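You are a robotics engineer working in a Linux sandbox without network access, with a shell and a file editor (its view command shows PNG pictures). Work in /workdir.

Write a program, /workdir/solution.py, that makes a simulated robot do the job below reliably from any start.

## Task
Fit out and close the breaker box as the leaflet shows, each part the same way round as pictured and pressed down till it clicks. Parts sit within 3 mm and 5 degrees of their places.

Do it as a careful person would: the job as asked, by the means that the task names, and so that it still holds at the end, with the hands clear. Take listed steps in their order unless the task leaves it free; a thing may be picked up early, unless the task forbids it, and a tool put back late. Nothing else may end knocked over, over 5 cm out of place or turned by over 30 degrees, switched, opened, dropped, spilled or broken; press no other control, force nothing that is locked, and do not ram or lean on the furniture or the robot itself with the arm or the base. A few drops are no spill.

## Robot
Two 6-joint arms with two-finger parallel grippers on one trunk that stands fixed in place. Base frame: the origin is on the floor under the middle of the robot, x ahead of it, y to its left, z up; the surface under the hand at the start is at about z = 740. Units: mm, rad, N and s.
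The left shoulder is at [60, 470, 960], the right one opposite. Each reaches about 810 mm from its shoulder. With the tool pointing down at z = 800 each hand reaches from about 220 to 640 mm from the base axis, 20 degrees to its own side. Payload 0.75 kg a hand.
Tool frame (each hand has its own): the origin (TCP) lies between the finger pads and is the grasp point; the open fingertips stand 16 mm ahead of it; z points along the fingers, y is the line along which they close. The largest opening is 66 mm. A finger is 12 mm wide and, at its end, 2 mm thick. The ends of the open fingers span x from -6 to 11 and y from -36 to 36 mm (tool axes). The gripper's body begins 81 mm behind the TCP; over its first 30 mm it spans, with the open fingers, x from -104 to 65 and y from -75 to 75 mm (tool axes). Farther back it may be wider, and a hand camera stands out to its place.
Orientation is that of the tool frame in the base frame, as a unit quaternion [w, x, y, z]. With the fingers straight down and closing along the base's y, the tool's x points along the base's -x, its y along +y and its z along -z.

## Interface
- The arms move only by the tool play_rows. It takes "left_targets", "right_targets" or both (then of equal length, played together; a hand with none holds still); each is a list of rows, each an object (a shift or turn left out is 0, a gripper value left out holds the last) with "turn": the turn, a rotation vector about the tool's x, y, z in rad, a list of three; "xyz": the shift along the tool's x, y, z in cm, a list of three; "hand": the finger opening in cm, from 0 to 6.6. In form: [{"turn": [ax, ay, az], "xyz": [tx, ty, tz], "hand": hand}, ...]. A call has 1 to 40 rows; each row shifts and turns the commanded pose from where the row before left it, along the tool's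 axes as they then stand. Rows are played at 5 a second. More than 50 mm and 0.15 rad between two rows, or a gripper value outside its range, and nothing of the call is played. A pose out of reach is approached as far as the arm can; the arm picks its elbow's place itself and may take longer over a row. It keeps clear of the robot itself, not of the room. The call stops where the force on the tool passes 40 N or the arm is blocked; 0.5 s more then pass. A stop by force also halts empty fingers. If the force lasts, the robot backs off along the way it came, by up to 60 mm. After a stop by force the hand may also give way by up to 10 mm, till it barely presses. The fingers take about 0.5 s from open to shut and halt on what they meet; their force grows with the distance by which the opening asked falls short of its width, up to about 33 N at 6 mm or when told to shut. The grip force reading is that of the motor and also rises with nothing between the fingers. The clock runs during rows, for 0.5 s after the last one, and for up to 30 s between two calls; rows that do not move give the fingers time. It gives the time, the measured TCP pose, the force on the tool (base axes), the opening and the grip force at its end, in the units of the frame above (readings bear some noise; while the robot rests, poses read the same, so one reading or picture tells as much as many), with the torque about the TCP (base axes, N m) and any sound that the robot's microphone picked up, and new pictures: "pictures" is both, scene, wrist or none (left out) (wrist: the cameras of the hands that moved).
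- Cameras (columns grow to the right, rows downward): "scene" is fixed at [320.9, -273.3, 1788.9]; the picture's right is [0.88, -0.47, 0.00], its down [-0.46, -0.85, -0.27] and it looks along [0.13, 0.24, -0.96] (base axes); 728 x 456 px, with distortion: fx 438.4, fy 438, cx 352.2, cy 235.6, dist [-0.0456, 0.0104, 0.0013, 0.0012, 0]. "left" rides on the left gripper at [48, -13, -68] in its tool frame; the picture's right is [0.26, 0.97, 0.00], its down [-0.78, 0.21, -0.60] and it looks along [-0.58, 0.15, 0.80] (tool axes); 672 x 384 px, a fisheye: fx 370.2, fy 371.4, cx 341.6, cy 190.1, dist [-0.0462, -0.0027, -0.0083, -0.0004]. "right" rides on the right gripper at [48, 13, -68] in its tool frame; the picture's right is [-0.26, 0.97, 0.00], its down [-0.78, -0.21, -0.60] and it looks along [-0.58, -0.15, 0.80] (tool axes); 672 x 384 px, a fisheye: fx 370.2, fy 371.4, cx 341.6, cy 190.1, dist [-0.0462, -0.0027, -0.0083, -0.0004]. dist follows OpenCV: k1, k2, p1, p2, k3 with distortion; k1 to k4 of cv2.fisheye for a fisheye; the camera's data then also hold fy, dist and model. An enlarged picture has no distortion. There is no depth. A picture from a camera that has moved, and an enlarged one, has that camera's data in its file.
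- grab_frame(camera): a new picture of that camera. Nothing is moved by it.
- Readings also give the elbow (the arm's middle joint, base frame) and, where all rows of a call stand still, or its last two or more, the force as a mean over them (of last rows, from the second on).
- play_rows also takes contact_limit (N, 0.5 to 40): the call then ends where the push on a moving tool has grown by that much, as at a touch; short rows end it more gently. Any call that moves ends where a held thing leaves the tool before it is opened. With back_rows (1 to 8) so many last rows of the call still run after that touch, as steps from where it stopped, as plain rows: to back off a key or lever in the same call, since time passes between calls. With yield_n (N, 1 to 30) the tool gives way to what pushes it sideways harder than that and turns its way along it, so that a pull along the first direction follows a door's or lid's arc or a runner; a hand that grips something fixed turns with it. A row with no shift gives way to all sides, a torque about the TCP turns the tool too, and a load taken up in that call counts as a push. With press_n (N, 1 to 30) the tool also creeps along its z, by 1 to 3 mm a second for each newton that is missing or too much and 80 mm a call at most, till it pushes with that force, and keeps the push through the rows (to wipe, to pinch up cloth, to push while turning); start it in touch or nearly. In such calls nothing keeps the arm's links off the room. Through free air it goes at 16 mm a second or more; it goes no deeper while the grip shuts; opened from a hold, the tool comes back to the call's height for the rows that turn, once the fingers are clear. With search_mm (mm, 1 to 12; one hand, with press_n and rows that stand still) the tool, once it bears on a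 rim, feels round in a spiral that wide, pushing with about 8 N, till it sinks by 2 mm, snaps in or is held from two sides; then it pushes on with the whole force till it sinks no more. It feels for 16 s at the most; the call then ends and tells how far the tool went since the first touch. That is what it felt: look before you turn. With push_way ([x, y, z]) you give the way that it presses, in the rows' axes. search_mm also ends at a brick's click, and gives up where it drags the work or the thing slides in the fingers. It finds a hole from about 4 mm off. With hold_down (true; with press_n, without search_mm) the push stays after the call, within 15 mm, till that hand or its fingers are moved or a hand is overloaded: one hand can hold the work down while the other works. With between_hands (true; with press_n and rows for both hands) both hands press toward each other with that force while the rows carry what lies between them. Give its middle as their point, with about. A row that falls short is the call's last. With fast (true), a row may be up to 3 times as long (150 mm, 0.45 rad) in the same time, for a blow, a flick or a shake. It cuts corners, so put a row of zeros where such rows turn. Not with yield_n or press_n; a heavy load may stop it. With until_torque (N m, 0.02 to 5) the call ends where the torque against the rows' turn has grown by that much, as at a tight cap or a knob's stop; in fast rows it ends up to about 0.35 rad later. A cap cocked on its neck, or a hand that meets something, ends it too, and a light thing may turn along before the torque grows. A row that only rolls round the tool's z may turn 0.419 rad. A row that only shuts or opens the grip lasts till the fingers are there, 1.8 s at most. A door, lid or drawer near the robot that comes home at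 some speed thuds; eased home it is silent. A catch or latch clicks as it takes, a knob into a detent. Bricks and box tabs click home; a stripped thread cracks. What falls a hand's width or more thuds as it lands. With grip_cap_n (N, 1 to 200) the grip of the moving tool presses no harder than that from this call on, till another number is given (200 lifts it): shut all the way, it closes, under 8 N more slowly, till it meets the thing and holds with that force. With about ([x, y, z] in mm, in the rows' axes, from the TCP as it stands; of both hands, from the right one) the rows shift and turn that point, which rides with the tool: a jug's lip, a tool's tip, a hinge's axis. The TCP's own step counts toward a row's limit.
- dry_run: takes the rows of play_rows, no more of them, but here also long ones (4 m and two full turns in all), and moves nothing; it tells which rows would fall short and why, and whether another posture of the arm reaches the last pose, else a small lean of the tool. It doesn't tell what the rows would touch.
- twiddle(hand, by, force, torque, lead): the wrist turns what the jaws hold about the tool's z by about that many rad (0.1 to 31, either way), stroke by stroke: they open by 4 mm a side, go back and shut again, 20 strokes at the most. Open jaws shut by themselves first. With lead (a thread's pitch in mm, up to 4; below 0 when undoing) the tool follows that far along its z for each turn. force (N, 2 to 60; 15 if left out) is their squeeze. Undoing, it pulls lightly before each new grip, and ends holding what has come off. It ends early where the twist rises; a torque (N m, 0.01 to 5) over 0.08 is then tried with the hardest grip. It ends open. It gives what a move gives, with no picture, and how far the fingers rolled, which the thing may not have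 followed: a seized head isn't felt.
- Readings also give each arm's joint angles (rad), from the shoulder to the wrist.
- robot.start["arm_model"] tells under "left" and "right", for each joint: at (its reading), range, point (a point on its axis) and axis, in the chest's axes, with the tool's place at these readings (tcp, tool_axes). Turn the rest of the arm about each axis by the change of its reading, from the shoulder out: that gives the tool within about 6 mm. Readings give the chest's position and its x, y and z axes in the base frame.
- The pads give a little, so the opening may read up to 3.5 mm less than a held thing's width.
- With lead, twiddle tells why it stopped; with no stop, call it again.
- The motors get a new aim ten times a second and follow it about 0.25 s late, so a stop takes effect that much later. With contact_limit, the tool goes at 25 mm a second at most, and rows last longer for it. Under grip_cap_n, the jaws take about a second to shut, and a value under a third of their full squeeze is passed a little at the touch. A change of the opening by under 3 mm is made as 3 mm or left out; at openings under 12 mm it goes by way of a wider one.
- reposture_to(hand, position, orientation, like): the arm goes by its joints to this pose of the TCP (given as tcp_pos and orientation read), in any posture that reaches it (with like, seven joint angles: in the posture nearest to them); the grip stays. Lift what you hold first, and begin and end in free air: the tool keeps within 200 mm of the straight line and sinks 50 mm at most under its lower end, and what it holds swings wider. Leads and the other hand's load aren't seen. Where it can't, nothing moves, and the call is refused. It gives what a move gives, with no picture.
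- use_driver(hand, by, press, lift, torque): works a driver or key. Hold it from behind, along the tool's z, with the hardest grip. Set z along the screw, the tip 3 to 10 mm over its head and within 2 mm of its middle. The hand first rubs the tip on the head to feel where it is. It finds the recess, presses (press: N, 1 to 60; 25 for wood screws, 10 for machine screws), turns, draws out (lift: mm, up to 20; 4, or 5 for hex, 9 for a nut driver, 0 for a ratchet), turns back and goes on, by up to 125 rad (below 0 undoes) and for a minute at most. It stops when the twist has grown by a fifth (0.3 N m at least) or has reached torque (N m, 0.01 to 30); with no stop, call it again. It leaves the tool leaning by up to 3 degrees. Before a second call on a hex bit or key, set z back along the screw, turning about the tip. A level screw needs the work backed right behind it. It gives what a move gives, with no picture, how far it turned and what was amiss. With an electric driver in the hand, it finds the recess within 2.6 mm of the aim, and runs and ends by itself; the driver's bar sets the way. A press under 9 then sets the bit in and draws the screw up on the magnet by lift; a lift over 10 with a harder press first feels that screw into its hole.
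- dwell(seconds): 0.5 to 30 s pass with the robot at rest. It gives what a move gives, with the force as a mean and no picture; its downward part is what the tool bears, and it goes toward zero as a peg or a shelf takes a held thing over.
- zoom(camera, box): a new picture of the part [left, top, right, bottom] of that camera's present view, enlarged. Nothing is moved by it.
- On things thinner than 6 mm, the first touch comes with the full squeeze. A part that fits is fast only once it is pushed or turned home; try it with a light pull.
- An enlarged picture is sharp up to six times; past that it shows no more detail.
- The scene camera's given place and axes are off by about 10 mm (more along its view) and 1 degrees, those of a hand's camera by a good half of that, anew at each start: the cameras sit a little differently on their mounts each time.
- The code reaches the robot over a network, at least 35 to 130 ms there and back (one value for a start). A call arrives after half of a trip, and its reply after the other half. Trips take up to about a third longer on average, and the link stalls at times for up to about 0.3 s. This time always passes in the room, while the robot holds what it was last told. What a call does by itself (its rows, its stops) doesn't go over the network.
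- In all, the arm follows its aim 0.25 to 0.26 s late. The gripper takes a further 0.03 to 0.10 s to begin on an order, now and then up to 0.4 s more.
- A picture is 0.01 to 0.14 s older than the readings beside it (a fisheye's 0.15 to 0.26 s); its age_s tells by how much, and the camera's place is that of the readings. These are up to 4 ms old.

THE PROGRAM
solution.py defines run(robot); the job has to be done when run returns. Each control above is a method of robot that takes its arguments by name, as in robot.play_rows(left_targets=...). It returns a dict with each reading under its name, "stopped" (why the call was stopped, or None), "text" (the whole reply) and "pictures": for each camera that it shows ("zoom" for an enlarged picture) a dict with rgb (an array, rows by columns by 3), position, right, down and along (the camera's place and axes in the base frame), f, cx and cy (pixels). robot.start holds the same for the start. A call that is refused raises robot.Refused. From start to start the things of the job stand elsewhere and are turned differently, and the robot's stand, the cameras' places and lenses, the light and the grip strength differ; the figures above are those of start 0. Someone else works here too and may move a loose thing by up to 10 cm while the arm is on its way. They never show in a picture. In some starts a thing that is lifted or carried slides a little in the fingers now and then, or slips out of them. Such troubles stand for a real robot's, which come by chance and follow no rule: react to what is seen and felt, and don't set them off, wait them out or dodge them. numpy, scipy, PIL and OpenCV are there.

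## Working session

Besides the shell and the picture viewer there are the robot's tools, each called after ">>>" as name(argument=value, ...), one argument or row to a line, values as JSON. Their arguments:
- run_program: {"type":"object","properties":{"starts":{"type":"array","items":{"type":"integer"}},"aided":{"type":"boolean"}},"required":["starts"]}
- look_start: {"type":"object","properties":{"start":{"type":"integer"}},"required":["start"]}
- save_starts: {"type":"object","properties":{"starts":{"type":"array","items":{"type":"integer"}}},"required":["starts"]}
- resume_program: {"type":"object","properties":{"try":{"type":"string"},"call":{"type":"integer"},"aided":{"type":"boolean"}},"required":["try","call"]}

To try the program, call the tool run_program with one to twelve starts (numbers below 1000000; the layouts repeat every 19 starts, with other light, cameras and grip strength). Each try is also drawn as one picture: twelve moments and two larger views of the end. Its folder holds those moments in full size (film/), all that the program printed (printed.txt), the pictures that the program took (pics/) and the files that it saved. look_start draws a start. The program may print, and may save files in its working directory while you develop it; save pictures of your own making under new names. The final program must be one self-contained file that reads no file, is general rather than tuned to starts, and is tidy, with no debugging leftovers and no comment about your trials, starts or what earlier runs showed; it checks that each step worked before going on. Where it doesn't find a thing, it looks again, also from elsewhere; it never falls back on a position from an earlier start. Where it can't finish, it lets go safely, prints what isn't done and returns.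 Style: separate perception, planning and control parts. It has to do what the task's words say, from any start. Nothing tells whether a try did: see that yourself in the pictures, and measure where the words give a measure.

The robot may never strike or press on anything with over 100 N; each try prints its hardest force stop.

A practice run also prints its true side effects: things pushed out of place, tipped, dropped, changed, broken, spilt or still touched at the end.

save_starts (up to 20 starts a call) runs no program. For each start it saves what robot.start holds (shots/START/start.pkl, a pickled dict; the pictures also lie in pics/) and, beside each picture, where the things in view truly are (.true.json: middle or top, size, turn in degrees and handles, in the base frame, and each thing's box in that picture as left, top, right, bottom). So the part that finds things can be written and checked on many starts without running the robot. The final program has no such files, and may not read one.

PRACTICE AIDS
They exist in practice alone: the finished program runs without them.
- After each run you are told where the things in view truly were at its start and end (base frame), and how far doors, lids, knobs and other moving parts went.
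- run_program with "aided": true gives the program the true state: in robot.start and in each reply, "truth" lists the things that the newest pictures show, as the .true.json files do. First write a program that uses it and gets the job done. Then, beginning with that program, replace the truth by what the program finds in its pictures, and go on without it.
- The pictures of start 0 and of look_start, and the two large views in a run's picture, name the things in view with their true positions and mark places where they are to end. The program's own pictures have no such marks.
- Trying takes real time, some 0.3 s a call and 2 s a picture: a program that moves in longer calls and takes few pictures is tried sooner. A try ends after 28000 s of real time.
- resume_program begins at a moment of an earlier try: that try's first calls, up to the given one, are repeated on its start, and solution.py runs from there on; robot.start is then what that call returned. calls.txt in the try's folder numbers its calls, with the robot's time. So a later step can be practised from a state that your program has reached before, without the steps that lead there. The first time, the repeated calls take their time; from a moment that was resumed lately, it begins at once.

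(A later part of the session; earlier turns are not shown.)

View /workdir/tmp/m.png

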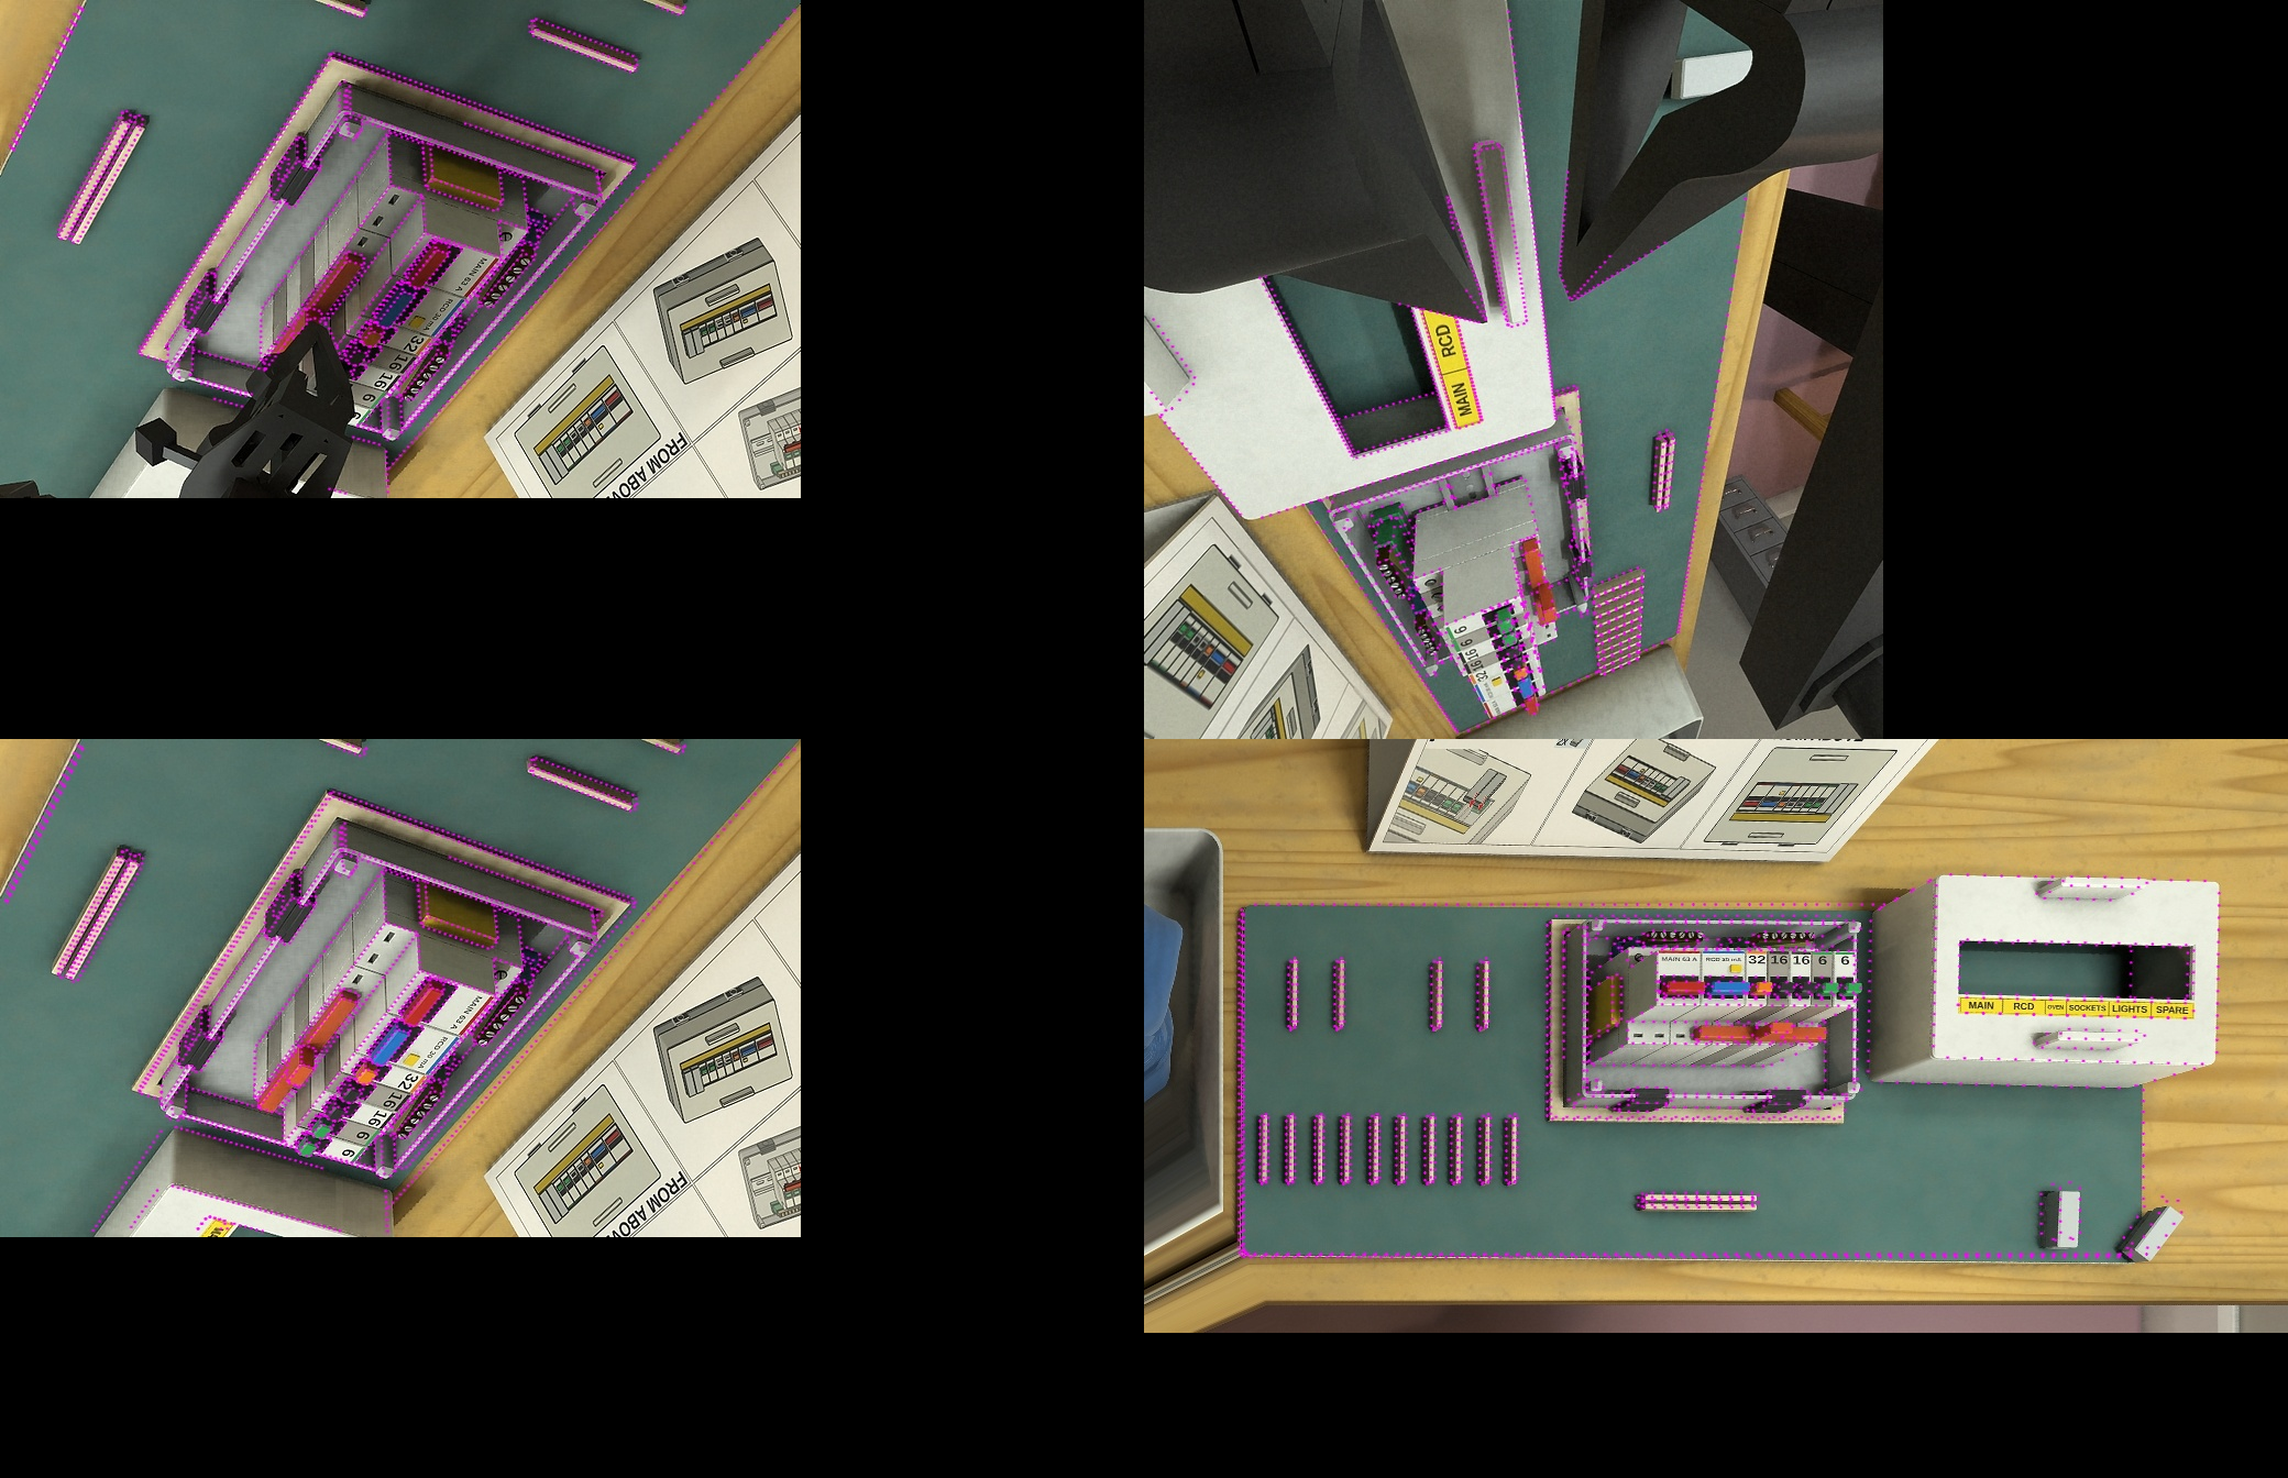

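```bash
cd /workdir && wc -l src/*.py && cat src/e_search.py
```

```text
031 unaided 152-161: 9/10 (159 failed: cable entry not where it was / pushed free x7, nothing moved)
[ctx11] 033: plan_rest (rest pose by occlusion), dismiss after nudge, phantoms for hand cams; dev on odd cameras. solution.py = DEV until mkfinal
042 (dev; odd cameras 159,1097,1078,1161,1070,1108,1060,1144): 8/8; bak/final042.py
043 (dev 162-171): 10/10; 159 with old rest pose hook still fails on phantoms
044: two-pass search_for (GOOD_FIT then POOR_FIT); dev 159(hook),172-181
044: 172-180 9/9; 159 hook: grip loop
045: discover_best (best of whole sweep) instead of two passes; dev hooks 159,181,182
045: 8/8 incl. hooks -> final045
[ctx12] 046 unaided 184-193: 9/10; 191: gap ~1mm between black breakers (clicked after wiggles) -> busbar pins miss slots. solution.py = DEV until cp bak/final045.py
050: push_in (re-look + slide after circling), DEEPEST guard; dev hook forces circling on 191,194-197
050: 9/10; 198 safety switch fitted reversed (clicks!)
   102 src/a_geometry.py
   313 src/b_models.py
   128 src/c_kinematics.py
   342 src/d_vision.py
   284 src/e_search.py
   295 src/f_scene.py
   452 src/g_plan.py
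   267 src/h_arm.py
   330 src/i_skills.py
   195 src/j_job.py
  2708 total


# ======================================================================================
# Perception: finding parts
# ======================================================================================

class Relief:
    """The height of everything on the table, cell by cell."""

    CELL, LOW, SIZE = 1.5, np.array([-420, -660]), (560, 880)

    def __init__(self, bodies, heights=None):
        self.heights = np.full(self.SIZE, -8, np.float32) if heights is None else heights.copy()
        for body in bodies:
            placed = body.world
            for solid in body.solids:
                self.add(solid, placed)

    def add(self, solid, placed):
        cells = (apply(placed, solid.vertices)[:, :2] - self.LOW) / self.CELL
        (i, j), (k, m) = np.clip(np.ceil([cells.min(0), cells.max(0)]), 0, self.SIZE).astype(int)
        normals = solid.planes[:, :3] @ placed[:3, :3].T
        x, y = self.LOW[0] + self.CELL * np.arange(i, k)[:, None], self.LOW[1] + self.CELL * np.arange(j, m)
        top, bottom = 1e4, -1e4
        for (a, b, c), d in zip(normals, solid.planes[:, 3] - normals @ placed[:3, 3]):
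            z = -(a * x + b * y + d) / (c + 1e-9)
            top, bottom = (np.minimum(top, z), bottom) if c > -1e-9 else (top, np.maximum(bottom, z))
        np.maximum(self.heights[i:k, j:m], np.where(top >= bottom, top, -8), out=self.heights[i:k, j:m])

    @classmethod
    def cells(cls, x, y):
        i, j = (np.clip((v - np.float32(cls.LOW[n])) / cls.CELL + 0.5, 0, cls.SIZE[n] - 1).astype(np.int32)
                for n, v in enumerate((x, y)))
        return i * cls.SIZE[1] + j

    @classmethod
    def places(cls):
        return cls.LOW + cls.CELL * np.indices(cls.SIZE, np.float32).transpose(1, 2, 0)

    def widened(self, by):
        return cv2.dilate(self.heights, disc(by / self.CELL))

    def without_ridges(self):
        return cv2.morphologyEx(self.heights, cv2.MORPH_OPEN, disc(2))


def disc(radius):
    offsets = np.arange(-int(radius), int(radius) + 1)
    return np.uint8(np.hypot(offsets[:, None], offsets) <= radius + 0.3)


def near_board(points):
    """A weight that is 1 on the board and fades beside it."""
    return 1 / (1 + ((np.maximum(abs(points[..., :2]) - (190, 440), 0) / 70) ** 2).sum(-1))


class Evidence:
    """What a view shows that the known bodies do not account for."""

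    def __init__(self, view, bodies, step=3):
        self.view, self.step, self.grid = view, step, view.grid(step)
        placed = view.placed(bodies)
        hit, depth, facing = view.cast(placed, self.grid.reshape(-1, 2))
        self.depth = np.float32(depth.reshape(self.grid.shape[:2]))
        self.materials = np.array([p[1].material for p in placed] + [WOOD])[hit].reshape(self.depth.shape)
        self.owners = np.array([p[0] for p in placed] + [-1])[hit].reshape(self.depth.shape)
        upright = (facing @ view.camera.world[2, :3] < 0.5).reshape(self.depth.shape) & (self.materials != WOOD)
        self.explained = np.maximum.reduce([self.materials == OTHER, view.likeness(self.materials, self.grid),
                                            upright * view.likeness(SHADE, self.grid)])
        self.maps = {}

    def gain(self, material, blur):
        """For each cell, the worth of covering it with a lit face and with one that may be in shade."""
        if (material, blur) not in self.maps:
            lit = self.view.likeness(material, self.grid) * (1 - 0.5 * self.explained) - 0.15 - 0.35 * self.explained
            shaded = np.maximum(lit, 0.8 * self.view.likeness(SHADE, self.grid) - 0.6)
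            self.maps[material, blur] = [cv2.GaussianBlur(g, (0, 0), blur).ravel() for g in (lit, shaded)]
        return self.maps[material, blur]

    def edges(self, blur):
        """For each of eight directions: how near each cell is to an edge that runs that way."""
        if blur not in self.maps:
            gu, gv = self.view.gradient
            uu, uv, vv = (cv2.blur(cv2.transform(p, np.ones((1, 3))), (self.step | 1,) * 2)[::self.step, ::self.step]
                          [:self.depth.shape[0], :self.depth.shape[1]] for p in (gu * gu, gu * gv, gv * gv))
            layers = []
            for angle in np.arange(8) * np.float32(np.pi / 8):
                across = np.float32(np.sin(angle) ** 2 * uu - np.sin(2 * angle) * uv + np.cos(angle) ** 2 * vv)
                contrast = np.sqrt(np.maximum(6 * across - 5 * (uu + vv), 0))
                layers.append(cv2.GaussianBlur(cv2.dilate(contrast / (contrast + 0.1), disc(blur)), (0, 0), blur))
            self.maps[blur] = np.reshape(layers, (8, -1))
        return self.maps[blur]

    def cells(self, in_camera, points):
        """For each pose and point: its cell in the grid, whether it shows there, and its ray."""
        x, y, z = apply_all(in_camera, points)
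        x, y, (rows, columns) = x / np.maximum(z, 1), y / np.maximum(z, 1), self.depth.shape
        u, v = (np.float32(self.view.f / self.step) * c + np.float32(middle / self.step + 0.5)
                for c, middle in zip((x, y), self.view.centre))
        inside = (u >= 0) & (u < columns) & (v >= 0) & (v < rows)
        cells = (v.astype(np.int32) * columns + u.astype(np.int32)) * inside
        return cells, inside & (z < self.depth.ravel()[cells] + 6), x, y

    def viewpoints(self, shape, poses):
        in_camera = inv(self.view.camera.world) @ poses
        eye = -np.einsum('nji,nj->ni', in_camera[:, :3, :3], in_camera[:, :3, 3]) - shape.middle
        return np.float32(in_camera), eye, (eye @ SIGHT_LINES.T).argmax(1)

    def exposed(self, shape, poses):
        """For each pose and each point of the shape's faces: its cell, and how much of it shows."""
        in_camera, eye, line = self.viewpoints(shape, poses)
        cells, shows, _, _ = self.cells(in_camera, shape.points)
        planes = np.c_[shape.normals, ((shape.middle - shape.points) * shape.normals).sum(1)]
        facing = np.float32(np.c_[eye, np.ones(len(eye))] / np.linalg.norm(eye, axis=1)[:, None]) @ np.float32(planes.T)
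        return cells, shape.exposure[line] * np.maximum(facing, 0) * shows

    def colour_score(self, shape, poses, blur=0.6):
        """How much more of the picture is accounted for if the shape lies in each of the poses."""
        cells, weight = self.exposed(shape, poses)
        materials, layer = np.unique(shape.materials, return_inverse=True)
        gains = np.concatenate([self.gain(m, blur) for m in materials])
        layer = 2 * layer + (poses[:, 2, :3] @ shape.normals.T < 0.5)
        return (weight * gains[layer, cells]).sum(1) / (0.5 + 0.5 * weight.sum(1))

    def edge_score(self, shape, poses, blur):
        in_camera, _, line = self.viewpoints(shape, poses)
        cells, shows, x, y = self.cells(in_camera, shape.edge_points)
        dx, dy, dz = in_camera[:, :3, shape.edge_axes].transpose(1, 0, 2)
        direction = (np.arctan2(dy - y * dz, dx - x * dz) * (8 / np.pi) + 16.5).astype(np.int32) & 7
        return (shape.edge_exposure[line] * np.where(shows, self.edges(blur)[direction, cells], 0.15)).sum(1)

    def score(self, shape, poses, blur=0.6):
        return self.colour_score(shape, poses, blur) + self.edge_score(shape, poses, blur)

    def support(self, part):
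        """The share of the part that shows, and how well its mark, its body and all round it fit in colour."""
        placed, shape = self.view.placed([part]), part.shape
        hit, depth, facing = self.view.cast(placed, self.grid.reshape(-1, 2))
        shows = (hit >= 0) & (depth < self.depth.ravel() + 6)
        if not shows.any():
            return 0, 0, 0, 0
        materials, pixels = np.array([p[1].material for p in placed])[hit[shows]], self.grid.reshape(-1, 2)[shows]
        weight = np.where(facing[shows] @ self.view.camera.world[2, :3] < 0.5, 0.3, 1)
        like = self.view.likeness(materials, pixels)
        groups = [weight * (materials == m) for m in (shape.mark, shape.material)]
        inner, outer = (cv2.dilate(np.uint8(hit >= 0).reshape(self.depth.shape), disc(r)) for r in (3, 6))
        outline = cv2.convexHull(np.float32(self.view.project(apply(part.world, shape.corners))))
        return (min(shows.sum() * self.step ** 2 / cv2.contourArea(outline), 1),
                *[(w @ like + 0.2) / (w.sum() + 0.6) for w in groups],
                (self.explained * (outer - inner)).sum() / ((outer - inner).sum() + 1))

    def leads(self, shape, material, count):
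        """Pixels at which one material of the shape may be, the likeliest first."""
        fresh = 1 - cv2.dilate(self.explained, disc(0.8))
        per_mm = self.view.f / self.step / np.percentile(self.depth, 25)

        def share(of, size):
            return cv2.GaussianBlur(fresh * self.view.likeness(of, self.grid), (0, 0), size * per_mm)

        size = np.sqrt(shape.areas[material] / 4)
        response = share(material, size / 5) - 0.8 * share(material, min(size, 50))
        response *= np.minimum(1, 8 * share(shape.material, shape.radius / 2))
        response *= near_board(self.view.on_plane(self.grid, 20))
        peaks = response >= cv2.dilate(response, disc(np.clip(size / 2, 12, 25) * per_mm))
        peaks &= response > max(0.015, 0.15 * response.max())
        return self.grid[peaks][np.argsort(-response[peaks])[:count]]


def lay_down(shape, poses, heights):
    """The poses lowered onto the relief, and how far (rad) the part could still tip from each."""
    x, y, z = apply_all(poses, shape.skin)
    air = z - heights.ravel()[Relief.cells(x, y)]
    drop = air.min(1, keepdims=True)
    air, x, y = air - drop + 0.3, x - x.mean(1, keepdims=True), y - y.mean(1, keepdims=True)
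    hinges = np.float32(unit(poses[:, :2, :3].transpose(2, 0, 1) + 1e-6)).transpose(0, 2, 1)[..., None]
    slopes = [(c * y - s * x) / air for c, s in (*hinges, (0, 1), (1, 0))]
    prop = np.min([np.minimum(s.max(1), -s.min(1)) for s in slopes], axis=0)
    return shifted(poses, -drop * Z), np.arctan2(1, np.maximum(prop, 1))


def search(shape, evidences, heights, seeds, shift, flat_rounds=0, pivot=None):
    """Lets each seed pose climb to a better score; returns the best few, the best first."""
    rng, pivot = np.random.default_rng(0), shape.middle if pivot is None else pivot
    for stage in range(flat_rounds + 6):
        brood, shrink = np.clip(800 // len(seeds), 8, 60), 0.72 ** stage
        poses = np.repeat(seeds, brood, 0)
        steps = rng.normal(size=(len(poses), 6)) * [shift, shift, 0, 7 * DEG, 7 * DEG, 12 * DEG] * shrink
        steps[::1 if stage < flat_rounds else 2, 3:5] = steps[::brood] = 0
        poses = pose(poses[:, :3] @ np.r_[pivot, 1] + steps[:, :3],
                     Rotation.from_rotvec(steps[:, 3:]).as_matrix() @ poses[:, :3, :3]) @ pose(-pivot)
        poses, tipping = lay_down(shape, poses, heights)
        scores = np.mean([e.score(shape, poses, 1.5 if stage < 3 else 0.6) for e in evidences], 0)
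        scores -= 0.4 * tipping + 0.4 * shape.oddness(poses)
        best = scores.reshape(-1, brood).argmax(1) + brood * np.arange(len(seeds))
        seeds = poses[best[np.argsort(-scores[best])[:max(len(seeds) * 3 // 5, 10)]]]
    return seeds


def guess_poses(shape, material, evidence, heights, pixel):
    """The best score for the shape with that material near a pixel, and the poses that come near it."""
    points, guesses = shape.points[shape.materials == material], []
    centre = points.mean(0)
    for turns, handicap in ((shape.turns, 0), (shape.slants, 0.2)):
        level = 20
        for _ in range(3):
            seeds = pose(evidence.view.on_plane(pixel, level), turns) @ pose(-centre)
            level = lay_down(shape, seeds, heights)[0][:, 2:3] @ np.r_[centre, 1]
        seeds = search(shape, [evidence], heights, seeds, 2 + points.std(0).max() / 3, 2, centre)
        guesses.append((evidence.score(shape, seeds[:1])[0] - handicap, seeds))
        if not 0.4 < guesses[0][0] < 1.1:
            break
    return max(guesses, key=lambda guess: guess[0])


def guess_stands(shape, evidence):
    """Scores and poses for the shape standing between each pair of the board's rails that fits it."""
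    pairs = [pose([x, y, 0], YAWS[::6]) for x, y, gap in STANDS if shape.material == WHITE and 0 < gap - shape.high[1] < 1.2]
    return [(evidence.score(shape, pair).max(), pair) for pair in pairs]


def unlike_poses(shape, poses, count):
    kept = []
    for candidate in poses:
        gaps = [apart(k, shape.nearest(candidate, k)) for k in kept]
        if all(shift > 2 or turn > 6 * DEG for shift, turn in gaps):
            kept.append(candidate)
    return kept[:count]


class Part(Frame):
    def __init__(self, shape, placed):
        super().__init__(placed, None, shape.solids)
        self.shape, self.close_up = shape, None
        self.fit = 0          # how well it fitted the views in which it was found
        self.gripped = None   # its pose in the hand when it was taken
        self.missed = []      # grasps that have failed
        self.refusals = 0     # how often it has gone into its seat without a click
        self.tries = 0        # how often it has been offered to its seat
        self.fast = False     # whether it has withstood a pull
        self.margin = 0.02    # by how much this way round has fitted the views better than the other

    @property
    def middle(self):
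        return apply(self.world, self.shape.middle)

    def rivals(self, finds):
        """Those of some other finds that claim the same place."""
        return [p for p in finds if np.linalg.norm(p.middle - self.middle) < 0.6 * min(p.shape.radius, self.shape.radius)]

    def leeway(self, shift, turn):
        """Covariance of the part's pose from deviations about its middle, along the board's axes."""
        carry = adjoint(inv(self.world) @ pose(self.middle))
        return carry @ spread(shift, turn) @ carry.T


def locate(part, views, others, heights, seeds):
    """Fits a lying part to the views, starting from the seed poses.

    Returns how well it fits, and how well its mark does.
    """
    shape, results = part.shape, []
    evidences = [Evidence(view, others) for view in views]
    if shape.radius < 40:
        rolls = [rot(a * DEG * np.eye(3)[np.argmax(shape.high - shape.low)]) for a in range(30, 360, 30)]
        seeds = np.concatenate([seeds[:5], seeds[0] @ pose(shape.middle, rolls) @ pose(-shape.middle)])
    starts = unlike_poses(shape, search(shape, evidences, heights, seeds, 3.5), 6 if shape.radius < 40 else 3)
    for start in starts + [lay_down(shape, shape.upright(starts[0])[None], heights)[0][0]] * (shape is PLATE):
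        part.local = start
        refine(views, others + [part], [part], {part: (start, part.leeway((2, 2, 0.6), (3, 3, 5)))}, spacing=4)
        edges = agreement(views, others + [part], [part], 4)[0]
        gain = np.mean([e.colour_score(shape, part.local[None])[0] for e in evidences])
        odd = 1.2 * lay_down(shape, start[None], heights)[1] + 0.5 * shape.oddness(part.local[None])
        trace('lead   cand', part.local[2, :3], gain, edges, odd)
        results.append((gain + 3 * edges - odd[0], edges, part.local))
    _, edges, part.local = max(results, key=lambda r: r[0])
    if shape is PLATE and part.local[2, 2] > np.cos(8 * DEG):
        (level,), (tipping,) = lay_down(shape, shape.upright(part.local)[None], heights)
        if tipping < 0.1 and apart(level, part.local)[0] < 2.5:
            part.local = level
    shown, mark, body, surround = np.array([e.support(part) for e in evidences]).T
    trace('  fit', shown, mark, body, surround, edges)
    if shown.max() < 0.15:
        return 0, 0
    return edges * np.sqrt(body[shown >= 0.15].min()) * (0.2 + 0.8 * surround.max()), mark.max()
```

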